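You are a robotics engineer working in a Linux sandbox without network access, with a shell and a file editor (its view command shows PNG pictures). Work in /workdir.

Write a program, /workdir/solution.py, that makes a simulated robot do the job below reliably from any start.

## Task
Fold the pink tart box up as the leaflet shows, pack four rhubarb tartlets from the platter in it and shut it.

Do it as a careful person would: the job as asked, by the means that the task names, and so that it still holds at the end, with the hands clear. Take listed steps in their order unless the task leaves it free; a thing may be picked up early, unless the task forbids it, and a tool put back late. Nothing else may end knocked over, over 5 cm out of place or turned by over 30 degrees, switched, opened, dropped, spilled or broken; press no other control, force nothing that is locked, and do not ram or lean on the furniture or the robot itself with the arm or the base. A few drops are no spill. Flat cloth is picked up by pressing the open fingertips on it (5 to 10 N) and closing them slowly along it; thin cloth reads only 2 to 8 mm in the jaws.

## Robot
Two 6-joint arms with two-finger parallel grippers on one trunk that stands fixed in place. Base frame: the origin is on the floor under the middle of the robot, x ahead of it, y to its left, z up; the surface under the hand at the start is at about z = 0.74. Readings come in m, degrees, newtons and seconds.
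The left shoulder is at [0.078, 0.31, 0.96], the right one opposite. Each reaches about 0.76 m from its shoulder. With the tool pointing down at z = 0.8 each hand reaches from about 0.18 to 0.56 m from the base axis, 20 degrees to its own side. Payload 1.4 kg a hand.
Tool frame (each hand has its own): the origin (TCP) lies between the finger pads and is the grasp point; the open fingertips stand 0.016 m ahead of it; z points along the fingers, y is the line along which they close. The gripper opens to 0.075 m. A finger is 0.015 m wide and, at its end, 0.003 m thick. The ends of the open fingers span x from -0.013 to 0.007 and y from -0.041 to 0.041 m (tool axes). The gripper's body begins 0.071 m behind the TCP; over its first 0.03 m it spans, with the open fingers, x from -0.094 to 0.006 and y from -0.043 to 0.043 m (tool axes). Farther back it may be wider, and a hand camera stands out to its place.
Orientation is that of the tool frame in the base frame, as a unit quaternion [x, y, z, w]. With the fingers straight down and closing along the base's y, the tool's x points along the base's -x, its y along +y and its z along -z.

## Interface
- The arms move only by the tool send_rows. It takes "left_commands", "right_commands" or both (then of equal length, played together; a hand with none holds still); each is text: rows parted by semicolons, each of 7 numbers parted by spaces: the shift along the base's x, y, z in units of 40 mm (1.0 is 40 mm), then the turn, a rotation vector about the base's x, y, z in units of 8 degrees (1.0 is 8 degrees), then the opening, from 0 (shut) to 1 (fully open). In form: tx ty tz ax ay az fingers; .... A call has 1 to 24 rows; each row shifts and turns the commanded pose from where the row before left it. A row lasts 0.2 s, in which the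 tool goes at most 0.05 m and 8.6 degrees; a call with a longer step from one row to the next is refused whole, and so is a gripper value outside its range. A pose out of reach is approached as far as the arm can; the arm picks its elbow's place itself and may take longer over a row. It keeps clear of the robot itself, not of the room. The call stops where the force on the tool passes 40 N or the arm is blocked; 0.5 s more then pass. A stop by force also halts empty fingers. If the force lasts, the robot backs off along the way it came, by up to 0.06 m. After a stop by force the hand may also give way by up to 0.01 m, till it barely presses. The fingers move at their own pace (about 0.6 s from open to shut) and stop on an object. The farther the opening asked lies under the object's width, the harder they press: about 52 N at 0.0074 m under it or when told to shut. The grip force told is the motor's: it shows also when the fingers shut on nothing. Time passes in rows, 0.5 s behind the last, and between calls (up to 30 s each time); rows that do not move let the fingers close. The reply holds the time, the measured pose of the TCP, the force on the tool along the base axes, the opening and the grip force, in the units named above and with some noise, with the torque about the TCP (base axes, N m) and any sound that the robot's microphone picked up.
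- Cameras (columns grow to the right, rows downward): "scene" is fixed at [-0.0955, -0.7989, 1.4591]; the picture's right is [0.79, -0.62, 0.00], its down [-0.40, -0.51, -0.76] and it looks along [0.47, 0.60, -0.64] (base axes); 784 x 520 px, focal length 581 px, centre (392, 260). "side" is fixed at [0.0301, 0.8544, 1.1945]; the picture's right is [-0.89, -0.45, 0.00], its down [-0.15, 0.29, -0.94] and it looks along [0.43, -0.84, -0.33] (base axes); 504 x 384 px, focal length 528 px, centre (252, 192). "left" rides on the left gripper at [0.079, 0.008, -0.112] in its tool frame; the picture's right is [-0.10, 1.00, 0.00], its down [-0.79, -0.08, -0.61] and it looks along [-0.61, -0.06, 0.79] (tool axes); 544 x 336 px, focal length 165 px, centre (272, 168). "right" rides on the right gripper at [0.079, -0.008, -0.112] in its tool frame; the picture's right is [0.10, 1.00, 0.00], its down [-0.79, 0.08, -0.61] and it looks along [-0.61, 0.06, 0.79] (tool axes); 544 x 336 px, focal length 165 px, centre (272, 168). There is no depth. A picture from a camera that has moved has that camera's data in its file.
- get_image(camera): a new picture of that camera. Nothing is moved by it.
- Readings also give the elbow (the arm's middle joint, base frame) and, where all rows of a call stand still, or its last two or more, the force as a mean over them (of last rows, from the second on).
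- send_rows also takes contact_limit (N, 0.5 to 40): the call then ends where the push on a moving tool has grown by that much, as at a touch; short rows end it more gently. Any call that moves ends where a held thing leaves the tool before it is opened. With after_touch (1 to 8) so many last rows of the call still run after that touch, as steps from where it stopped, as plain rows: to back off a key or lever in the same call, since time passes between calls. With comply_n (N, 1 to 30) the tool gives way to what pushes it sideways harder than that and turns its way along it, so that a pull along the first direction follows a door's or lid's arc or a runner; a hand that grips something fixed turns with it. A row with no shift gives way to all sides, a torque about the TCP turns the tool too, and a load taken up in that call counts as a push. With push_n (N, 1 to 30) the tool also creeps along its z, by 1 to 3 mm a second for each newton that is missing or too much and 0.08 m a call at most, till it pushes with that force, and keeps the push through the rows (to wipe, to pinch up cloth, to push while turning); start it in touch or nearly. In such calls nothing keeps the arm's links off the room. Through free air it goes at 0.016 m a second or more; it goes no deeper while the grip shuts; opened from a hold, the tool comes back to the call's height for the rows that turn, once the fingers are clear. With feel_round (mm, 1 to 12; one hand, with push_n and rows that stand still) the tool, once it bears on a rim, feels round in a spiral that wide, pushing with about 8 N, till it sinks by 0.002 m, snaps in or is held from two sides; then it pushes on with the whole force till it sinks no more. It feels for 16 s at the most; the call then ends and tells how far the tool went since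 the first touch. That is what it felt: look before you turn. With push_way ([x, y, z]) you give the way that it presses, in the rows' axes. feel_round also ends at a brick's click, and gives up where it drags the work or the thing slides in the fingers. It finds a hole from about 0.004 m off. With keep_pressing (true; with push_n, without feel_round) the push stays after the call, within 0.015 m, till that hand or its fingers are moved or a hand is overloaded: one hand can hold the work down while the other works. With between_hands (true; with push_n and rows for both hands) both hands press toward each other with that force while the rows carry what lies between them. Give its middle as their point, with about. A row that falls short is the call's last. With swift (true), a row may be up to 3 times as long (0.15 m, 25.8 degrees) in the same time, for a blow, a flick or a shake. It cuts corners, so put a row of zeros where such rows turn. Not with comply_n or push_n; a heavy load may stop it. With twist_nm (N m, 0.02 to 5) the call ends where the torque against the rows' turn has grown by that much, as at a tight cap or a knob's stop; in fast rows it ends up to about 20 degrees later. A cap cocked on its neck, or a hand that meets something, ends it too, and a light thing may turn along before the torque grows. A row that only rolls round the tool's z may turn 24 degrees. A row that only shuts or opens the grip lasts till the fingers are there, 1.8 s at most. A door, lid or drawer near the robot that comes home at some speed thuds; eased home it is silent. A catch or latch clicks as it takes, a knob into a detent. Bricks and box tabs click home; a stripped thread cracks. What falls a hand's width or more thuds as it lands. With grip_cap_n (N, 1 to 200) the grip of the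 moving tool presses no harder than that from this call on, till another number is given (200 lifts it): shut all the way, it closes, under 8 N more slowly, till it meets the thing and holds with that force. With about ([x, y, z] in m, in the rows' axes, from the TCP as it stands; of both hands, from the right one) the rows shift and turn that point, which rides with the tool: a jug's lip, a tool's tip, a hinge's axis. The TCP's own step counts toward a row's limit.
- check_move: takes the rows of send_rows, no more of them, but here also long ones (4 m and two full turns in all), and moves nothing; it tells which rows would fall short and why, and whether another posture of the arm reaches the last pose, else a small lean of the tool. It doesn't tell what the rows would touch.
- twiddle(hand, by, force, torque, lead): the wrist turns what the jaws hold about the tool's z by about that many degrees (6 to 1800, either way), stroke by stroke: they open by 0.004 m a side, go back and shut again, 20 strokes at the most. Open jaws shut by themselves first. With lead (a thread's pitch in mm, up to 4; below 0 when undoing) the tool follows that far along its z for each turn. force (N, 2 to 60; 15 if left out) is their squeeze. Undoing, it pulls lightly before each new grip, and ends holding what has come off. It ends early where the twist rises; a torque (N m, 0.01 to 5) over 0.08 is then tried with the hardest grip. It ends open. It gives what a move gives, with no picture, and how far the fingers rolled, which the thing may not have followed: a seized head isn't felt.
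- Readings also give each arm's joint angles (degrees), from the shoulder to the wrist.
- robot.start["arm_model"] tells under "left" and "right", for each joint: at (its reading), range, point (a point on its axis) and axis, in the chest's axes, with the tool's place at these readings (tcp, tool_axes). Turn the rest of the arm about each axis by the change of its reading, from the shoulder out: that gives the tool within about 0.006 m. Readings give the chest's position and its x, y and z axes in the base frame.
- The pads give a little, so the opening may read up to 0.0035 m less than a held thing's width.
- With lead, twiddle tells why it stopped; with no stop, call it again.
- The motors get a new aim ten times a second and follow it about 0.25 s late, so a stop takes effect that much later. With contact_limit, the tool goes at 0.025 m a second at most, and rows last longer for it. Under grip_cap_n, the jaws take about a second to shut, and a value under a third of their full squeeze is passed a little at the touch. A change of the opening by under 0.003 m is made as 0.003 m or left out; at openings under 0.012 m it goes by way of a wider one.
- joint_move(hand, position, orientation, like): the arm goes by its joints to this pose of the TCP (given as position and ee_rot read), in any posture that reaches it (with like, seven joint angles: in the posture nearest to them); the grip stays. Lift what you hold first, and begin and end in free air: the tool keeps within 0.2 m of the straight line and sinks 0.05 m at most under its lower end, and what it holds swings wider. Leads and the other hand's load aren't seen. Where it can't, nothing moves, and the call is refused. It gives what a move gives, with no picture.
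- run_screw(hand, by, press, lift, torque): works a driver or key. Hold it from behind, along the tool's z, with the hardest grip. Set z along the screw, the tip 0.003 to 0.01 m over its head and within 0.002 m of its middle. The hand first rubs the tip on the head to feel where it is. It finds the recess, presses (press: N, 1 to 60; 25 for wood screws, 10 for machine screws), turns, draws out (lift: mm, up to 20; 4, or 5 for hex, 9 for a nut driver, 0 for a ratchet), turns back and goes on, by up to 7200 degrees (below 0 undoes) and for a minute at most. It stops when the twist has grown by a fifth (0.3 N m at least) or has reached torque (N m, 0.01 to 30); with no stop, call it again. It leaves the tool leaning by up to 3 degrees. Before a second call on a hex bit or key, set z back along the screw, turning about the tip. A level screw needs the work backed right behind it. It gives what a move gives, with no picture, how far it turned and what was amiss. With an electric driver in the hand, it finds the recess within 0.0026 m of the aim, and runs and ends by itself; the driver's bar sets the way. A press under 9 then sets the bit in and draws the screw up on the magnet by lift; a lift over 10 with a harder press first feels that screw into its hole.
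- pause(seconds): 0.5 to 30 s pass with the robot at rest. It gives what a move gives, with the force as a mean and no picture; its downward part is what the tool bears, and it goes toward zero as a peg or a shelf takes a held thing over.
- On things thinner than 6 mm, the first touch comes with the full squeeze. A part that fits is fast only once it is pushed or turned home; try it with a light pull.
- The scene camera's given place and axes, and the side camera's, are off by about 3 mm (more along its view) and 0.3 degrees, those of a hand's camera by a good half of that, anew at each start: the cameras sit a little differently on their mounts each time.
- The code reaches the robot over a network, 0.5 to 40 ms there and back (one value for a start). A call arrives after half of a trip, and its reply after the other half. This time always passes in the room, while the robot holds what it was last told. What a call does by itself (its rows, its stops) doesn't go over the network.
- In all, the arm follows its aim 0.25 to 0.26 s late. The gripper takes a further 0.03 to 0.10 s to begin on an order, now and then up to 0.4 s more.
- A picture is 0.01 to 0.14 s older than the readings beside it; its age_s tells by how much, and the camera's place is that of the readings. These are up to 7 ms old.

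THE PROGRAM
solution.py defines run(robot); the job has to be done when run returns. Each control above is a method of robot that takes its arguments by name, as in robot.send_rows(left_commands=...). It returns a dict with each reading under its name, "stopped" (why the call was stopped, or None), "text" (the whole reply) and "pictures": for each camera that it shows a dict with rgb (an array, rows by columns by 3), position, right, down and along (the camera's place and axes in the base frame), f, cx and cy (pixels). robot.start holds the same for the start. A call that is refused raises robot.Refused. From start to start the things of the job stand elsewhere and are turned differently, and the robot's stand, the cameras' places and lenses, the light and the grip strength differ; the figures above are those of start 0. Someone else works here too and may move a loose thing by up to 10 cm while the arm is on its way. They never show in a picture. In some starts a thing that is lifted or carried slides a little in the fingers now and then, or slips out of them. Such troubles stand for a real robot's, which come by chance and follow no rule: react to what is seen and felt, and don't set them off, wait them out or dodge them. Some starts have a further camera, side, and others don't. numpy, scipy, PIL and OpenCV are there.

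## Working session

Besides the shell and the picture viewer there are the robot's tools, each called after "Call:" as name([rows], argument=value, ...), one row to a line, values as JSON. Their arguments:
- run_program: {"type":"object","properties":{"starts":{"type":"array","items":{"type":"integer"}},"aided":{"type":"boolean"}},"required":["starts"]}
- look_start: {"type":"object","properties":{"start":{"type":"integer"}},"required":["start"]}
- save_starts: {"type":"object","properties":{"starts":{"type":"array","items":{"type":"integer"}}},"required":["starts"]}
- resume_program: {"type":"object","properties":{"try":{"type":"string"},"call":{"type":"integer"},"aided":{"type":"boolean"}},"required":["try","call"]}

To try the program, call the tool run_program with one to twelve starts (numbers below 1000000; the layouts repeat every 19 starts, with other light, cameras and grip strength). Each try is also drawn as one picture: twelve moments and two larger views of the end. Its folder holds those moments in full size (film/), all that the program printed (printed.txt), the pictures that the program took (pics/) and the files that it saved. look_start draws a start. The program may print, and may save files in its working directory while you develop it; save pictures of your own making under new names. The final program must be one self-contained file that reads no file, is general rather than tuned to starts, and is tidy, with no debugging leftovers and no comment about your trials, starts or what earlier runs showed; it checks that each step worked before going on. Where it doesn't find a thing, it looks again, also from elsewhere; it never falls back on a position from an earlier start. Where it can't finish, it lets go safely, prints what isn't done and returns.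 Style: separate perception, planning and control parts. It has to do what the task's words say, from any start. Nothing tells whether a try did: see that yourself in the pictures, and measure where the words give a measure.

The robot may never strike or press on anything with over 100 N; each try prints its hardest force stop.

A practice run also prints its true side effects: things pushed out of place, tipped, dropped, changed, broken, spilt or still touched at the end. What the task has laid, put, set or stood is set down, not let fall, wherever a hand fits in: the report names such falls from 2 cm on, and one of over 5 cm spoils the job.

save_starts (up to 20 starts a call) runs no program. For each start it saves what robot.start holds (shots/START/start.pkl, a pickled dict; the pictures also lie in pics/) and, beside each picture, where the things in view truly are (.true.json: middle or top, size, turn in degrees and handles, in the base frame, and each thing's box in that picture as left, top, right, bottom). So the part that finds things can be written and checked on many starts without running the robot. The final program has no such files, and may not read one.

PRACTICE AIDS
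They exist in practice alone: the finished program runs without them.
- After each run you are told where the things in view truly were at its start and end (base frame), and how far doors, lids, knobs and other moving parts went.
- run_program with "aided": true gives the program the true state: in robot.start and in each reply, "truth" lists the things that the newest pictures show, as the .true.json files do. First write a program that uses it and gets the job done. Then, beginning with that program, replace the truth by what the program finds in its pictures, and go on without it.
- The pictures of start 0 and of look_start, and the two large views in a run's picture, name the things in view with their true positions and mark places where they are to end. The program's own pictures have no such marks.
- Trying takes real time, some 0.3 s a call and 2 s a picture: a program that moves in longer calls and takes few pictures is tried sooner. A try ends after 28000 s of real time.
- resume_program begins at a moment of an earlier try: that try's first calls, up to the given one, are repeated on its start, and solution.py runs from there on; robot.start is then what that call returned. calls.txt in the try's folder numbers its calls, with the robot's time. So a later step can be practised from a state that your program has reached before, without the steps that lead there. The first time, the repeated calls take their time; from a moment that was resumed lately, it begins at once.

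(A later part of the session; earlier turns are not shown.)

Call:
run_program(starts=[16], aided=true)

```text
start 16: the program ran to its end; ended at 96 s after 64 calls; force stops 0; side effects: none; picture: runs/020_start16/film.png
truly, at the start (base frame, m): pink tart box middle [0.365, -0.046, 0.741], turned -169.0 degrees; rhubarb tartlet middle [0.386, 0.232, 0.76], turned -79.0 degrees; pink tart box inside top [0.365, -0.047, 0.743], turned -169.0 degrees; rhubarb tartlet middle [0.37, 0.319, 0.76], turned -42.0 degrees; rhubarb tartlet middle [0.294, 0.215, 0.76], turned -5.0 degrees; rhubarb tartlet middle [0.278, 0.302, 0.76], turned 32.0 degrees; pink tart box right front ear middle [0.233, 0.049, 0.741], turned to -0.0 degrees (shut 90.0, open 0.0); pink tart box front wall middle [0.343, 0.069, 0.741], turned to -0.0 degrees (shut 90.0, open 0.0); pink tart box wall top middle [0.338, 0.097, 0.741], turned to -0.0 degrees (shut 90.0, open 0.0); pink tart box inner wall middle [0.333, 0.124, 0.741], turned to 0.0 degrees (shut 90.0, open 0.0); pink tart box right side middle [0.255, -0.066, 0.741], turned to 0.0 degrees (shut 90.0, open 0.0); platter middle [0.332, 0.267, 0.744], turned 101.0 degrees; pink tart box left front ear middle [0.453, 0.09, 0.741], turned to -0.0 degrees (shut 90.0, open 0.0); pink tart box left side middle [0.474, -0.025, 0.741], turned to 0.0 degrees (shut 90.0, open 0.0); pink tart box right back ear middle [0.276, -0.18, 0.741], turned to 0.0 degrees (shut 90.0, open 0.0); pink tart box back wall middle [0.386, -0.161, 0.741], turned to -0.0 degrees (shut 90.0, open 0.0)
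truly, at the end (base frame, m): pink tart box middle [0.388, -0.05, 0.742], turned -172.0 degrees; rhubarb tartlet middle [0.386, 0.232, 0.76], turned -79.0 degrees; pink tart box inside top [0.388, -0.051, 0.743], turned -172.0 degrees; rhubarb tartlet middle [0.37, 0.319, 0.76], turned -42.0 degrees; rhubarb tartlet middle [0.294, 0.215, 0.76], turned -5.0 degrees; rhubarb tartlet middle [0.278, 0.302, 0.76], turned 32.0 degrees; pink tart box left side middle [0.499, -0.034, 0.741], turned to -0.0 degrees (shut 90.0, open 0.0); pink tart box left front ear middle [0.482, 0.082, 0.742], turned to 0.0 degrees (shut 90.0, open 0.0); pink tart box left back ear middle [0.514, -0.149, 0.742], turned to 0.1 degrees (shut 90.0, open 0.0); pink tart box front wall middle [0.372, 0.066, 0.742], turned to 0.1 degrees (shut 90.0, open 0.0); pink tart box back wall middle [0.404, -0.165, 0.742], turned to -0.0 degrees (shut 90.0, open 0.0); pink tart box wall top middle [0.368, 0.094, 0.742], turned to -0.0 degrees (shut 90.0, open 0.0); pink tart box inner wall middle [0.364, 0.122, 0.742], turned to -0.0 degrees (shut 90.0, open 0.0); pink tart box right side middle [0.278, -0.065, 0.743], turned to 2.6 degrees (shut 90.0, open 0.0); pink tart box right front ear middle [0.262, 0.051, 0.743], turned to 0.1 degrees (shut 90.0, open 0.0); box leaflet middle [0.713, -0.125, 0.873], turned -84.0 degrees
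truly, parts that move: pink tart box right front ear turns from 90 (shut) to 0 (open) degrees: -0 at the start, -0 to 0.1 on the way, 0.1 at the end; pink tart box front wall turns from 90 (shut) to 0 (open) degrees: -0 at the start, -0 to 0.2 on the way, 0.1 at the end; pink tart box wall top turns from 90 (shut) to 0 (open) degrees: -0 at the start, -0 to -0 on the way, -0 at the end; pink tart box inner wall turns from 90 (shut) to 0 (open) degrees: 0 at the start, 0 to 0 on the way, -0 at the end; pink tart box right side turns from 90 (shut) to 0 (open) degrees: 0 at the start, 0 to 19.2 on the way, 2.6 at the end; pink tart box left front ear turns from 90 (shut) to 0 (open) degrees: -0 at the start, -0 to 0.1 on the way, 0 at the end; pink tart box left side turns from 90 (shut) to 0 (open) degrees: 0 at the start, 0 to 12.4 on the way, -0 at the end; pink tart box right back ear turns from 90 (shut) to 0 (open) degrees: 0 at the start, 0 to 0.2 on the way, 0.2 at the end
CHECKPOINT slid call 0 t 0

3 look 0.46 [ 0. -0. -0.]; 5 look 0.52 [-0. -1.  0.]; 10 pinched [-110.    0.   -3.] t 2.4 w 54.5 [-0. -3. 17.] g 10.2 (0.365, -0.047, 10.0, 0) N=1
11 tilted [-111.   -1.   -2.] t -2.2 w 54.2 [-4.  1. 20.] g 8.4 (0.365, -0.047, 10.0, 0) N=6
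12 tilted [-111.   -1.    1.] t -8.6 w 51.0 [-4.  1. 21.] g 9.7 (0.366, -0.047, 10.0, 0) N=13
13 tilted [-109.   -1.    4.] t -14.5 w 50.8 [-4.  2. 20.] g 7.9 (0.366, -0.047, 10.0, 0) N=19
14 tilted [-108.   -1.    6.] t -21.5 w 44.9 [-3.  2. 20.] g 0.1 (0.369, -0.047, 10.0, 0) 
15 tilted [-106.   -1.    7.] t -27.7 w 44.7 [-4.  2. 21.] g 0.1 (0.369, -0.046, 10.0, 0) N=1
16 tilted [-103.   -2.    9.] t -33.6 w 44.7 [-4.  1. 20.] g 0.1 (0.369, -0.046, 10.0, 0) N=1
19 look 0.41 [ 4.  1. -0.]; 22 look 0.53 [-1. -1. -1.]; 28 gripped [-85.  -6.  16.] t 0.1 w 0.0 [ 0.  1. -1.] g 45.6 (0.396, -0.047, 7.0, 0) N=4
29 over [-72.   2.   4.] t -53.7 w 0.0 [-4.  1.  3.] g 45.0 (0.396, -0.047, 7.0, 0) N=1
33 look 0.73 [27.  1. -3.]; CHECKPOINT near call 33 t 46.5
N=3
36 look 0.52 [ 3. -1.  0.]; 38 look 0.46 [-1. -1.  0.]; 41 pinched [105.   3.  -3.] t -2.9 w 54.2 [-0. -0. 20.] g 8.2 (0.396, -0.047, 7.0, 0) N=3
42 tilted [102.   1.  -1.] t 2.6 w 54.2 [ 3.  0. 19.] g 6.8 (0.396, -0.047, 7.0, 0) N=3 F=7
43 tilted [101.  -0.   1.] t 8.7 w 49.9 [ 3.  2. 18.] g 4.5 (0.395, -0.048, 7.0, 0) N=3 F=12
44 tilted [99. -1.  3.] t 15.1 w 48.4 [ 3.  1. 18.] g 0.0 (0.394, -0.048, 7.0, 0) N=3
45 tilted [96. -1.  5.] t 21.0 w 44.7 [ 3.  2. 17.] g 0.0 (0.395, -0.048, 7.0, 0) N=3
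46 tilted [95. -2.  7.] t 26.9 w 44.7 [ 3.  1. 16.] g 0.1 (0.395, -0.048, 7.0, 0) N=3
47 tilted [93. -2.  8.] t 33.2 w 44.4 [ 3.  1. 17.] g 0.1 (0.395, -0.048, 7.0, 0) N=3
50 look 0.53 [-2. -1. -0.]; 54 look 0.53 [-0.  1. -0.]; 59 gripped [86. -2. 10.] t -0.5 w 0.0 [ 4. -2. -2.] g 45.1 (0.394, -0.048, 7.0, 0) N=3
60 over [78.  2. -1.] t 54.2 w 0.0 [ 1. -1.  4.] g 44.7 (0.392, -0.048, 7.0, 0) N=3
64 look 0.46 [-5. -2.  1.]; CHECKPOINT far call 64 t 96.2
N=3
```

```bash
cd /workdir; ls; ls src exp runs; wc -l src/*.py exp/*.py
```

```text
__pycache__
cal16.pkl
exp
fake.py
fits.pkl
lib.py
mk.sh
pics
runs
shots
show.py
solution.py
src
start0
t1.py
t10.py
t11.py
t12.py
t13.py
t2.py
t3.py
t4.py
t5.py
t6.py
t7.py
t8.py
t9.py
t_dim.py
t_kin.py
true_poses.pkl
v
vp.py
exp:
ctl0.py
dev.py
e1.py
e10.py
e11.py
e12.py
e2.py
e3.py
e4.py
e5.py
e6.py
e7.py
e8.py
e9.py

runs:
002_start0
003_start11
003_start13
003_start16
004_start16
005_start16
006_start16
007_start16
008_start16
009_start16
010_start16
011_start16
012_start16
013_start16
014_start16
015_start16
016_start16
017_start16
018_start16
019_start16
020_start16

src:
a_geometry.py
b_arm.py
c_box.py
d_vision.py
d_vision2.py
d_vision3.py
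e_plan.py
e_plan2.py
f_control.py
g_job.py
   82 src/a_geometry.py
  117 src/b_arm.py
   88 src/c_box.py
   54 src/d_vision.py
   79 src/d_vision2.py
  170 src/d_vision3.py
  170 src/e_plan.py
   49 src/e_plan2.py
  178 src/f_control.py
  132 src/g_job.py
   35 exp/ctl0.py
   90 exp/dev.py
   23 exp/e1.py
   20 exp/e10.py
   23 exp/e11.py
    6 exp/e12.py
   29 exp/e2.py
   16 exp/e3.py
   20 exp/e4.py
   22 exp/e5.py
   25 exp/e6.py
   18 exp/e7.py
   25 exp/e8.py
   22 exp/e9.py
 1493 total
```

```bash
cd /workdir; cat src/a_geometry.py src/b_arm.py src/c_box.py
```

```text
"""Fold the pink tart box, pack four tartlets in it and shut it."""
import copy
import itertools

import cv2
import numpy as np
from scipy.spatial.transform import Rotation

# =====================================================================================
# Geometry and models
# =====================================================================================

X, Y, Z = np.eye(3)


def unit(v):
    v = np.asarray(v, float)
    return v / (np.linalg.norm(v, axis=-1, keepdims=True) + 1e-12)


def length(v):
    return np.linalg.norm(v, axis=-1)


def turn(vector):
    """Rotation matrix of a rotation vector (radians)."""
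    return cv2.Rodrigues(np.asarray(vector, float))[0]


def turn_deg(axis, degrees):
    return turn(unit(axis) * np.radians(degrees))


def turn_vector(matrix):
    return Rotation.from_matrix(matrix[:3, :3]).as_rotvec()


def pose(rotation=None, position=(0, 0, 0)):
    result = np.eye(4)
    if rotation is not None:
        result[:3, :3] = rotation
    result[:3, 3] = position
    return result


def inverse(frame):
    return pose(frame[:3, :3].T, -frame[:3, :3].T @ frame[:3, 3])


def apply(frames, points):
    """Map one point, or rows of points, by a pose or by each of a stack of poses."""
    points = np.asarray(points, float)
    if points.ndim == 1:
        return frames[..., :3, :3] @ points + frames[..., :3, 3]
    return points @ np.swapaxes(frames[..., :3, :3], -1, -2) + frames[..., None, :3, 3]


def shifted(frame, shift):
    return pose(frame[:3, :3], frame[:3, 3] + shift)


def about(point, axis, degrees):
    """The motion that turns about a line; many angles give a stack of motions."""
    (x, y, z), angle = unit(axis), np.radians(degrees)[..., None, None]
    screw = np.array([[0, -z, y, 0], [z, 0, -x, 0], [-y, x, 0, 0], [0, 0, 0, 0]])
    screw[:3, 3] = -screw[:3, :3] @ point
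    return np.eye(4) + np.sin(angle) * screw + (1 - np.cos(angle)) * (screw @ screw)


def difference(a, b):
    """Shift and rotation vector that lead from pose a to pose b."""
    return np.r_[b[:3, 3] - a[:3, 3], turn_vector(b[:3, :3] @ a[:3, :3].T)]


def moved(frame, step):
    return pose(turn(step[3:]) @ frame[:3, :3], frame[:3, 3] + step[:3])


def heading(degrees):
    return np.array([np.cos(np.radians(degrees)), np.sin(np.radians(degrees)), 0.0])


class Arm:
    """Kinematics of one arm, from the robot's own arm model. Angles are in radians."""
    JOINTS = [0, 1, 3, 4, 5, 6]
    SQUARE = np.radians([0, 0, 90, 90, 90, 0])

    def __init__(self, model, chest):
        self.low, self.high = np.radians(model["range"])[self.JOINTS].T
        self.zero = np.radians(model["at"])[self.JOINTS]
        self.points = apply(chest, model["point"])[self.JOINTS]
        self.axes = unit(np.array(model["axis"])[self.JOINTS] @ chest[:3, :3].T)
        axes = Rotation.from_matrix(np.array(model["tool_axes"]).T).as_matrix()
        self.tool = chest @ pose(axes, model["tcp"])
        self.stand = np.eye(4)
        self.tool, self.points, self.axes = self.chain(self.SQUARE)
        self.zero = self.SQUARE
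        self.wrist = np.r_[self.points[5, :2], self.points[4, 2]]

    def displaced(self, motion, offsets):
        """This arm on a displaced stand, its joints off their readings by `offsets`."""
        arm = copy.copy(self)
        arm.stand = motion
        arm.low, arm.high = self.low + np.maximum(offsets, 0), self.high + np.minimum(offsets, 0)
        return arm

    def links(self, q):
        """Motion of each link from the square posture; q may be a stack of postures."""
        motions = [self.stand]
        for j in range(6):
            angle = np.degrees(q[..., j] - self.zero[j])
            motions.append(motions[-1] @ about(self.points[j], self.axes[j], angle))
        return motions[1:]

    def forward(self, q):
        return self.links(q)[5] @ self.tool

    def chain(self, q):
        """Tool pose, and a point and the axis of each joint."""
        links = self.links(q)
        return (links[5] @ self.tool, np.array([apply(m, p) for m, p in zip(links, self.points)]),
                np.array([m[:3, :3] @ a for m, a in zip(links, self.axes)]))

    def jacobian(self, q):
        tool, points, axes = self.chain(q)
        return tool, np.vstack([np.cross(axes, tool[:3, 3] - points).T, axes.T])

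    def solve(self, tools):
        """Postures for tool poses, and the degrees left to the nearest limit (< 0: none)."""
        motion = inverse(self.stand) @ tools @ inverse(self.tool)
        foot, shoulder, elbow, knuckle = self.points[:4]
        wrist = apply(motion, self.wrist) - foot
        azimuth = np.arctan2(wrist[..., 1], wrist[..., 0])
        m = about(foot, Z, -np.degrees(azimuth)) @ motion
        pitch = np.arctan2(m[..., 0, 2], m[..., 2, 2])
        sway = -np.arcsin(np.clip(m[..., 1, 2], -1, 1))
        roll = np.arctan2(m[..., 1, 0], m[..., 1, 1])
        upper, fore, last = length([elbow - shoulder, knuckle - elbow, self.wrist - knuckle])
        out = length(wrist[..., :2]) + last * np.sin(pitch) - (shoulder - foot)[0]
        up = wrist[..., 2] + last * np.cos(pitch) - (shoulder - foot)[2]
        span, rise = np.hypot(out, up), np.arctan2(up, out)
        first, second = (np.arccos(np.clip((a * a + span ** 2 - b * b) / (2 * a * span), -1, 1))
                         for a, b in ((upper, fore), (fore, upper)))
        lean = np.pi / 2 - rise - first
        dip = second - rise + np.arcsin((knuckle - elbow)[2] / fore)
        q = self.SQUARE + np.stack([azimuth * self.axes[0, 2], lean, dip - lean, pitch - dip,
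                                    sway * self.axes[4, 0], roll * self.axes[5, 2]], -1)
        stretch = first + second - 0.2 - 10 * np.maximum(0, span - upper - fore)
        return q, np.degrees(np.minimum(np.minimum(q - self.low, self.high - q).min(-1), stretch))

    def weight_torques(self, q):
        """Rough torque (N m) of the arm's own weight on each joint."""
        tool, points, axes = self.chain(q)
        centres = [points[0], points[1:3].mean(0), points[2:4].mean(0), points[4],
                   points[5] - 0.03 * tool[:3, 2], points[5] + 0.05 * tool[:3, 2]]
        weights = np.array([0, 14, 10, 4.5, 4, 8.0])
        levers = [weights[j:] @ (centres[j:] - points[j]) for j in range(6)]
        return (axes * np.cross(levers, -Z)).sum(1)

    def balls(self, q, width):
        """Centres and radii of balls that cover the arm and its gripper."""
        links = self.links(q)
        shoulder, elbow, knuckle = self.points[1:4]
        crook, motor = elbow + (0.05, 0, 0.055), self.wrist + 0.06 * X
        parts = [(1, beads(shoulder, elbow, 0.05, 0.055, 6)),
                 (2, beads(crook, knuckle, 0.045, 0.04, 6)),
                 (3, beads(self.wrist - 0.01 * X, motor, 0.038, 0.038, 3)),
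                 (3, beads(knuckle, motor + 0.03 * Z, 0.03, 0.03, 2))]
        parts = [(apply(links[j], b[:, :3]), b[:, 3]) for j, b in parts]
        local = GRIPPER[:, :3] + np.multiply.outer(width, np.outer(FINGER_SIDE, Y / 2))
        parts.append((apply(links[5] @ self.tool, local), GRIPPER[:, 3]))
        return np.concatenate([c for c, _ in parts], -2), np.concatenate([r for _, r in parts])


def beads(start, end, first_radius, last_radius, count):
    return np.linspace([*start, first_radius], [*end, last_radius], count)


def gripper_balls():
    """The shut gripper as balls in the tool frame, and the finger (-1, 0, 1) of each."""
    body = np.vstack(
        [beads((-0.044, 0, -0.135), (-0.044, 0, -0.11), 0.033, 0.033, 2),
         beads((0.0, 0, -0.128), (0.055, 0, -0.123), 0.014, 0.014, 3),
         [(0.085, 0, -0.12, 0.024)]]
        + [beads((x, -0.034, -0.074), (x, 0.034, -0.074), 0.018, 0.018, 3)
           for x in (-0.081, -0.044, -0.008)])
    finger = np.vstack(
        [beads((0.0, 0.002, 0.0145), (-0.007, 0.002, 0.0145), 0.002, 0.002, 2),
         beads((-0.001, 0.003, 0.006), (-0.004, 0.012, -0.044), 0.004, 0.012, 5),
         beads((-0.013, 0.003, 0.006), (-0.05, 0.011, -0.042), 0.004, 0.011, 5),
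         [(-0.083, 0.014, -0.06, 0.013)]])
    balls = np.vstack([body, finger, finger * (1, -1, 1, 1)])
    return balls, np.repeat([0, 1, -1], [len(body), len(finger), len(finger)])


GRIPPER, FINGER_SIDE = gripper_balls()
FULL_OPEN = 0.075
TIP = 0.016

# The die-cut of the box. Box frame: origin in the middle of the floor panel, y toward the
# rolled front wall, z up. The "near" side is at -x, the "far" side at +x.
CARD = 0.003
WALL = 0.0505
SIDE_X, EAR_Y, END_Y = 0.0865, 0.0882, 0.0916
TOP_Y, INNER_Y, TAB_Y = 0.1418, 0.1487, 0.1965
WING_X, WING_EDGE, FLAP_Y, FLAP_EDGE = 0.0825, 0.1228, 0.3145, 0.3555


class Panel:
    """A stiff convex piece of the blank; a positive angle folds it up and inward."""

    def __init__(self, parent, pivot, outward, outline):
        self.parent = parent
        self.pivot = np.array([*pivot, 0.0])
        self.outward = np.array([*outward, 0.0])
        self.axis = np.cross(self.outward, Z)
        outline = np.array(outline, float)
        if cv2.contourArea(outline.astype(np.float32), oriented=True) < 0:
            outline = outline[::-1]
        self.outline = np.c_[outline, np.zeros(len(outline))]
        self.edges = np.roll(self.outline, -1, 0) - self.outline
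        self.normals = np.cross(unit(self.edges), Z)
        self.offsets = (self.normals * self.outline).sum(1)
        self.depth = ((self.outline - self.pivot) @ self.outward).max()

    def outside_by(self, points):
        return (points @ self.normals.T - self.offsets).max(-1)


def die_cut():
    def both(half):
        return half + [(-x, y) for x, y in reversed(half)]

    rim = SIDE_X + WALL
    panels = {
        "floor": Panel(None, (0, 0), (1, 0), both([(SIDE_X, -END_Y), (SIDE_X, END_Y)])),
        "front": Panel("floor", (0, END_Y), (0, 1), both([(SIDE_X, END_Y), (SIDE_X, TOP_Y)])),
        "top": Panel("front", (0, TOP_Y), (0, 1), both([(0.0833, TOP_Y), (0.0833, INNER_Y)])),
        "inner": Panel("top", (0, INNER_Y), (0, 1), both([(0.0833, INNER_Y), (0.0818, TAB_Y)])),
        "back": Panel("floor", (0, -END_Y), (0, -1), both([(SIDE_X, -END_Y), (SIDE_X, -TOP_Y)])),
        "lid": Panel("back", (0, -TOP_Y), (0, -1), both([(WING_X, -TOP_Y), (WING_X, -FLAP_Y)])),
        "flap": Panel("lid", (0, -FLAP_Y), (0, -1), both([(0.0765, -FLAP_Y), (0.066, -FLAP_EDGE)])),
    }
    for name, s in (("near", -1), ("far", 1)):
        def mirrored(points):
            return [(s * x, y) for x, y in points]

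        panels[name] = Panel("floor", (s * SIDE_X, 0), (s, 0), mirrored(
            [(SIDE_X, -EAR_Y), (rim, -EAR_Y), (rim, EAR_Y), (SIDE_X, EAR_Y)]))
        for end, e, tip in (("front", 1, 0.1472), ("back", -1, 0.1447)):
            panels[f"{name} {end} ear"] = Panel(name, (s * 0.112, e * EAR_Y), (0, e), mirrored(
                [(0.0888, e * EAR_Y), (0.135, e * EAR_Y), (0.135, e * (tip - 0.02)),
                 (0.1255, e * tip), (0.0888, e * tip)]))
        panels[f"{name} wing"] = Panel("lid", (s * WING_X, -0.228), (s, 0), mirrored(
            [(WING_X, -0.1465), (0.0963, -0.1548), (0.1089, -0.1687), (WING_EDGE, -0.194),
             (WING_EDGE, -0.291), (WING_X, -0.307)]))
    return panels


PANELS = die_cut()
NAMES = list(PANELS)


def lineage(name):
    """The creases between a panel and the floor."""
    return [] if name == "floor" else [name] + lineage(PANELS[name].parent)


def panel_frames(angles):
    """For each panel, the map from the flat blank to the box frame."""
    frames = {"floor": np.eye(4)}
    for name in NAMES[1:]:
        panel = PANELS[name]
        frames[name] = frames[panel.parent] @ about(panel.pivot, panel.axis, angles.get(name, 0))
    return frames


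def box_distance(points, angles, names=NAMES):
    """Distance of points (box frame) from the card."""
    frames, result = panel_frames(angles), np.inf
    for name in names:
        local = apply(inverse(frames[name]), points)
        beside = np.maximum(PANELS[name].outside_by(local), 0)
        result = np.minimum(result, np.hypot(beside, local[..., 2]))
    return result - CARD / 2
```

```bash
cd /workdir; cat src/d_vision.py src/d_vision2.py src/d_vision3.py
```

```text
# =====================================================================================
# Perception
# =====================================================================================

TABLE = 0.74


class Picture:
    """An image with its pinhole camera; `frame` is the camera's pose in the base frame."""

    def __init__(self, data):
        self.rgb = np.asarray(data["rgb"])
        axes = np.array([data["right"], data["down"], data["along"]], float).T
        self.frame = pose(Rotation.from_matrix(axes).as_matrix(), data["position"])
        self.focal = data["f"]
        self.centre = np.array([data["cx"], data["cy"]], float)
        smooth = cv2.GaussianBlur(self.rgb.astype(np.float32), (0, 0), 0.7)
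        red, green, blue = np.moveaxis(smooth, -1, 0)
        self.grey = smooth.mean(-1)
        self.magenta = 0.42 * red + 0.58 * blue - green
        self.pink = self.magenta / (self.grey + 25)

    def project(self, points, frame=None):
        local = apply(inverse(self.frame if frame is None else frame), points)
        return self.centre + self.focal * local[..., :2] / np.maximum(local[..., 2:], 1e-3)

    def rays(self, pixels, frame=None):
        local = (np.asarray(pixels) - self.centre) / self.focal
        local = np.concatenate([local, np.ones_like(local[..., :1])], -1)
        return local @ (self.frame if frame is None else frame)[:3, :3].T

    def shows(self, pixels, border=2):
        height, width = self.grey.shape
        return ((pixels >= border) & (pixels <= (width - 1 - border, height - 1 - border))).all(-1)


def sample(image, pixels):
    pixels = np.asarray(pixels, np.float32)
    grid = pixels if pixels.ndim == 3 else pixels[None]
    values = cv2.remap(image, grid, None, cv2.INTER_LINEAR, borderMode=cv2.BORDER_REPLICATE)
    return values if pixels.ndim == 3 else values[0]


def cast(frames, origin, rays):
    """Index of the first panel on each ray (-1 for none) and its depth."""
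    depth, hit = np.full(len(rays), np.inf), np.full(len(rays), -1)
    for index, name in enumerate(NAMES):
        start, way = apply(inverse(frames[name]), origin), rays @ frames[name][:3, :3]
        t = (np.sign(start[2]) * CARD / 2 - start[2]) / (way[:, 2] + 1e-12)
        found = (t > 0) & (t < depth) & (PANELS[name].outside_by(start + t[:, None] * way) < 0)
        depth[found], hit[found] = t[found], index
    return hit, depth


def rim_samples(spacing=0.005):
    """Points along the outline of each panel with their outward normals (flat blank)."""
    result = {}
    for name, panel in PANELS.items():
        points, normals = [], []
        for corner, edge, normal in zip(panel.outline, panel.edges, panel.normals):
            count = max(1, int(np.linalg.norm(edge) / spacing))
            points += [corner + edge * (i + 0.5) / count for i in range(count)]
            normals += [normal] * count
        points, normals = np.array(points), np.array(normals)
        beyond = points + 0.0003 * normals
        crease = np.any([p.outside_by(beyond) < 0 for p in PANELS.values()], 0)
        result[name] = points, normals, crease
    return result


RIMS = rim_samples()
CARRIES = np.array([[crease in lineage(name) for crease in NAMES] for name in NAMES])


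class Edges:
    """The edges of the box that a camera (pose in the box frame) should see."""

    def __init__(self, picture, camera, angles):
        self.picture, self.camera = picture, camera
        self.frames = panel_frames(angles)
        eye = camera[:3, 3]
        parts = []
        for index, name in enumerate(NAMES):
            frame = self.frames[name]
            points, normals, crease = RIMS[name]
            face = np.sign(apply(inverse(frame), eye)[2])
            points = apply(frame, points + face * CARD / 2 * Z)
            parts.append((points, normals @ frame[:3, :3].T, np.cross(Z, normals) @ frame[:3, :3].T,
                          crease, np.full(len(points), index)))
        points, outward, along, crease, panel = map(np.concatenate, zip(*parts))
        pixels = picture.project(points, camera)
        across = unit((picture.project(points + 1e-4 * along, camera) - pixels)[:, ::-1] * (1, -1))
        spread = ((picture.project(points + 1e-3 * outward, camera) - pixels) * across).sum(1)
        across *= np.sign(spread)[:, None]
        depth = (points - eye) @ camera[:3, 2]
        inside, _ = cast(self.frames, eye, picture.rays(pixels - 1.5 * across, camera))
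        close, close_depth = cast(self.frames, eye, picture.rays(pixels + 1.5 * across, camera))
        beyond, _ = cast(self.frames, eye, picture.rays(pixels + 5 * across, camera))
        seen = picture.shows(pixels, 4) & (depth > 0.03) & (inside == panel)
        seen &= close_depth > depth - 0.004
        self.points, self.pixels, self.across = points[seen], pixels[seen], across[seen]
        self.panel, self.crease, self.outward = panel[seen], crease[seen], outward[seen]
        self.outline = ((close < 0) & (beyond < 0))[seen]

    def match(self, reach):
        """How many pixels outward each edge is seen, and whether it is seen at all."""
        steps = np.arange(-reach - 3, reach + 3.01, 0.5)
        line = self.pixels[:, None] + steps[:, None] * self.across[:, None]
        pink = sample(self.picture.pink, line)
        drop = pink[:, 4:-8] - pink[:, 8:-4]
        fits = (pink[:, :-12] > 0.1) & (pink[:, :-12] < 0.32) & (pink[:, 12:] < -0.02)
        fits &= self.picture.shows(line[:, 6:-6])
        score = drop * fits * (1 - 0.5 * (steps[6:-6] / reach) ** 2)
        best = np.clip(score.argmax(1), 1, drop.shape[1] - 2)
        rows = np.arange(len(best))
        a, b, c = (drop[rows, best + k] for k in (-1, 0, 1))
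        fine = np.clip(0.5 * (a - c) / np.minimum(a - 2 * b + c, -1e-6), -1, 1)
        return steps[6:-6][best] + 0.5 * fine, (score[rows, best] > 0.04) & self.outline

    def slopes(self):
        """Pixels outward for a twist of the box (m, rad) and for each crease (rad)."""
        rotation = self.camera[:3, :3]
        local = (self.points - self.camera[:3, 3]) @ rotation
        gradient = np.c_[self.across, -(self.across * local[:, :2]).sum(1) / local[:, 2]]
        gradient = (gradient * self.picture.focal / local[:, 2:]) @ rotation.T
        twist = np.c_[gradient, np.cross(self.points, gradient)]
        screws = []
        for name in NAMES:
            axis = self.frames[name][:3, :3] @ PANELS[name].axis
            screws.append(np.r_[np.cross(apply(self.frames[name], PANELS[name].pivot), axis), axis])
        return twist, twist @ np.array(screws).T * CARRIES[self.panel]


SIDES = ("left", "right")


def camera_mount(side):
    """Nominal pose of a hand camera in its tool frame."""
    s = 1 if side == "left" else -1
    axes = [[-0.0974 * s, 0.9953, 0], [-0.787, -0.077 * s, -0.6121], [-0.6092, -0.0597 * s, 0.7908]]
    return pose(Rotation.from_matrix(np.array(axes).T).as_matrix(), [0.079, 0.0077 * s, -0.112])


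def twist_map(axes, centre):
    """Twists about the origin for shifts along, and turns about, `axes` at `centre`."""
    return np.block([[axes, np.cross(centre, axes.T).T], [np.zeros((3, 3)), axes]])


class Tracker:
    """A Kalman filter over the box (place, creases) and the errors of arms and cameras."""
    PASSING = np.radians([0.1, 0.1, 0.1, 0.15, 0.15, 0.15])
    RESTING = np.array([0.0003, 0.002, 0.002])

    def __init__(self, arms):
        self.arms = arms
        rad = np.radians
        blocks = {"place": (0, [0.1, 0.1, 0.5]), "rest": (0, self.RESTING),
                  "creases": (0, np.full(len(NAMES), 1e-3))}
        for side in SIDES:
            blocks[side, "foot"] = 0, [0.02, 0.006, 0.008, *rad([0.7, 0.9, 0.2])]
            blocks[side, "zero"] = 0, rad([0.5, 0.9, 0.9, 3.5, 1.5, 2.5])
            blocks[side, "play"] = -rad([0.17, 0.11, 0.05, 0.1, 0.09, 0.02]), rad([0.04] * 6)
            blocks[side, "sag"] = rad([0, 0.06, 0.04, 0.5, 0.7, 0]), rad([0.03] * 3 + [0.25] * 3)
            blocks[side, "passing"] = 0, self.PASSING
            blocks[side, "mount"] = 0, [0.0013] * 3 + [0.0025] * 3
        for camera in ("scene", "side"):
            blocks[camera, "mount"] = 0, [0.003, 0.003, 0.006] + [0.005] * 3
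        self.at, mean, spread = {}, [], []
        for key, (value, sigma) in blocks.items():
            self.at[key] = np.arange(len(mean), len(mean) + len(sigma))
            mean += list(np.broadcast_to(value, len(sigma)))
            spread += list(sigma)
        self.state, self.covariance = np.array(mean, float), np.diag(np.square(spread))
        for side in SIDES:
            self.bound_tool_error(side)

    def bound_tool_error(self, side):
        """Whatever the joints' errors, the tool is read to within a centimetre or so."""
        tool, slope = self.tool(side, np.radians([0, 25, 100, 55, 90, 0]), np.zeros(6))
        slope = (twist_map(np.eye(3), -tool[:3, 3]) @ slope)[:3]
        cross = self.covariance @ slope.T
        self.covariance -= cross @ np.linalg.solve(slope @ cross + 0.008 ** 2 * np.eye(3), cross.T)

    def __getitem__(self, key):
        return self.state[self.at[key]]

    @property
    def box(self):
        (x, y, yaw), (z, roll, pitch) = self["place"], self["rest"]
        return pose(turn([roll, pitch, 0]) @ turn(Z * yaw), [x, y, TABLE + CARD / 2 + z])

    @property
    def angles(self):
        return dict(zip(NAMES, np.degrees(self["creases"])))

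    def reset(self, index, value, sigma):
        self.state[index] = value
        self.covariance[index, :] = self.covariance[:, index] = 0
        self.covariance[index, index] = np.square(sigma)

    def expect_box(self, place=None, shift=0.003):
        """The box may have moved by about `shift`, from where it was or from `place`."""
        index = self.at["place"]
        if place is not None:
            self.state[index] = place
        self.covariance[index, index] += np.square([shift, shift, 8 * shift])
        self.reset(self.at["rest"], 0, self.RESTING)

    def expect_crease(self, name, degrees=None, sigma=10):
        degrees = self.angles[name] if degrees is None else degrees
        self.reset(self.at["creases"][NAMES.index(name)], np.radians(degrees), np.radians(sigma))

    def crease_sigma(self, name):
        index = self.at["creases"][NAMES.index(name)]
        return np.degrees(np.sqrt(self.covariance[index, index]))

    def arm_moved(self, side, change):
        """What a picture told about an arm's passing error fades as the arm moves."""
        index = self.at[side, "passing"]
        keep = np.exp(-np.abs(change).max() / np.radians(25))
        self.state[index] *= keep
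        self.covariance[index, :] *= keep
        self.covariance[:, index] *= keep
        self.covariance[index, index] += (1 - keep ** 2) * self.PASSING ** 2

    def joint_error(self, side, q, direction):
        """True joint angles less the motors' readings."""
        return (self[side, "zero"] + self[side, "passing"] + self[side, "play"] * direction
                + self[side, "sag"] * self.arms[side].weight_torques(q))

    def arm(self, side):
        """An arm as it truly stands."""
        foot, arm = self[side, "foot"], self.arms[side]
        centre = arm.points[0]
        motion = pose(turn(foot[3:]), centre + foot[:3]) @ pose(None, -centre)
        return arm.displaced(motion, self[side, "zero"])

    def tool(self, side, q, direction):
        """A tool's true pose for motor readings, and its twist for each entry of the state."""
        arm, slope = self.arm(side), np.zeros((6, len(self.state)))
        tool, jac = arm.jacobian(q + self.joint_error(side, q, direction))
        jac = twist_map(np.eye(3), tool[:3, 3]) @ jac
        slope[:, self.at[side, "foot"]] = twist_map(np.eye(3), arm.points[0])
        slope[:, self.at[side, "zero"]] = slope[:, self.at[side, "passing"]] = jac
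        slope[:, self.at[side, "play"]] = jac * direction
        slope[:, self.at[side, "sag"]] = jac * arm.weight_torques(q)
        return tool, slope

    def camera(self, picture):
        """A picture's true camera pose, and its twist for each entry of the state."""
        name, frame, slope = picture.name, picture.frame, np.zeros((6, len(self.state)))
        if name in SIDES:
            tool, slope = self.tool(name, *picture.joints[name])
            frame = tool @ camera_mount(name)
        mount = self[name, "mount"]
        frame = frame @ pose(turn(mount[3:]), mount[:3])
        slope[:, self.at[name, "mount"]] = twist_map(frame[:3, :3], frame[:3, 3])
        return frame, slope

    def view(self, picture):
        """The camera in the box frame, and the box's apparent twist for each entry."""
        frame, slope = self.camera(picture)
        box = self.box
        own = twist_map(np.eye(3), box[:3, 3])
        slope = -slope
        slope[:, self.at["place"]], slope[:, self.at["rest"]] = own[:, [0, 1, 5]], own[:, 2:5]
        back = inverse(box)
        return back @ frame, twist_map(back[:3, :3], back[:3, 3]) @ slope

    def update(self, pictures, reaches=(16, 10, 6, 4, 3, 2), start=None):
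        """Fit the model's edges to the pictures. Returns the share of edges that fit."""
        prior, information = self.state.copy(), np.linalg.inv(self.covariance)
        if start is not None:
            self.state = start.copy()
        for reach in reaches:
            slopes, offsets, expected = [], [], 0
            for picture in pictures:
                camera, slope = self.view(picture)
                edges = Edges(picture, camera, self.angles)
                if len(edges.pixels) == 0:
                    continue
                offset, found = edges.match(reach)
                twist, creases = edges.slopes()
                slope = twist @ slope
                slope[:, self.at["creases"]] = creases
                slopes.append(slope[found])
                offsets.append(offset[found])
                expected += edges.outline.sum()
            if not slopes:
                self.state = prior
                return 0.0
            slope, offset = np.vstack(slopes), np.concatenate(offsets)
            step = np.zeros(len(prior))
            for scale in (2, 3, 4, 4):
                weight = 1 / (1 + ((offset - slope @ step) * scale / reach) ** 2) / (0.7 * reach)
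                normal = information + (slope.T * weight) @ slope
                step = np.linalg.solve(
                    normal, (slope.T * weight) @ offset + information @ (prior - self.state))
            self.state = self.state + step
        self.covariance = np.linalg.inv(normal)
        return (np.abs(offset - slope @ step) < 1).sum() / max(expected, 1)
```

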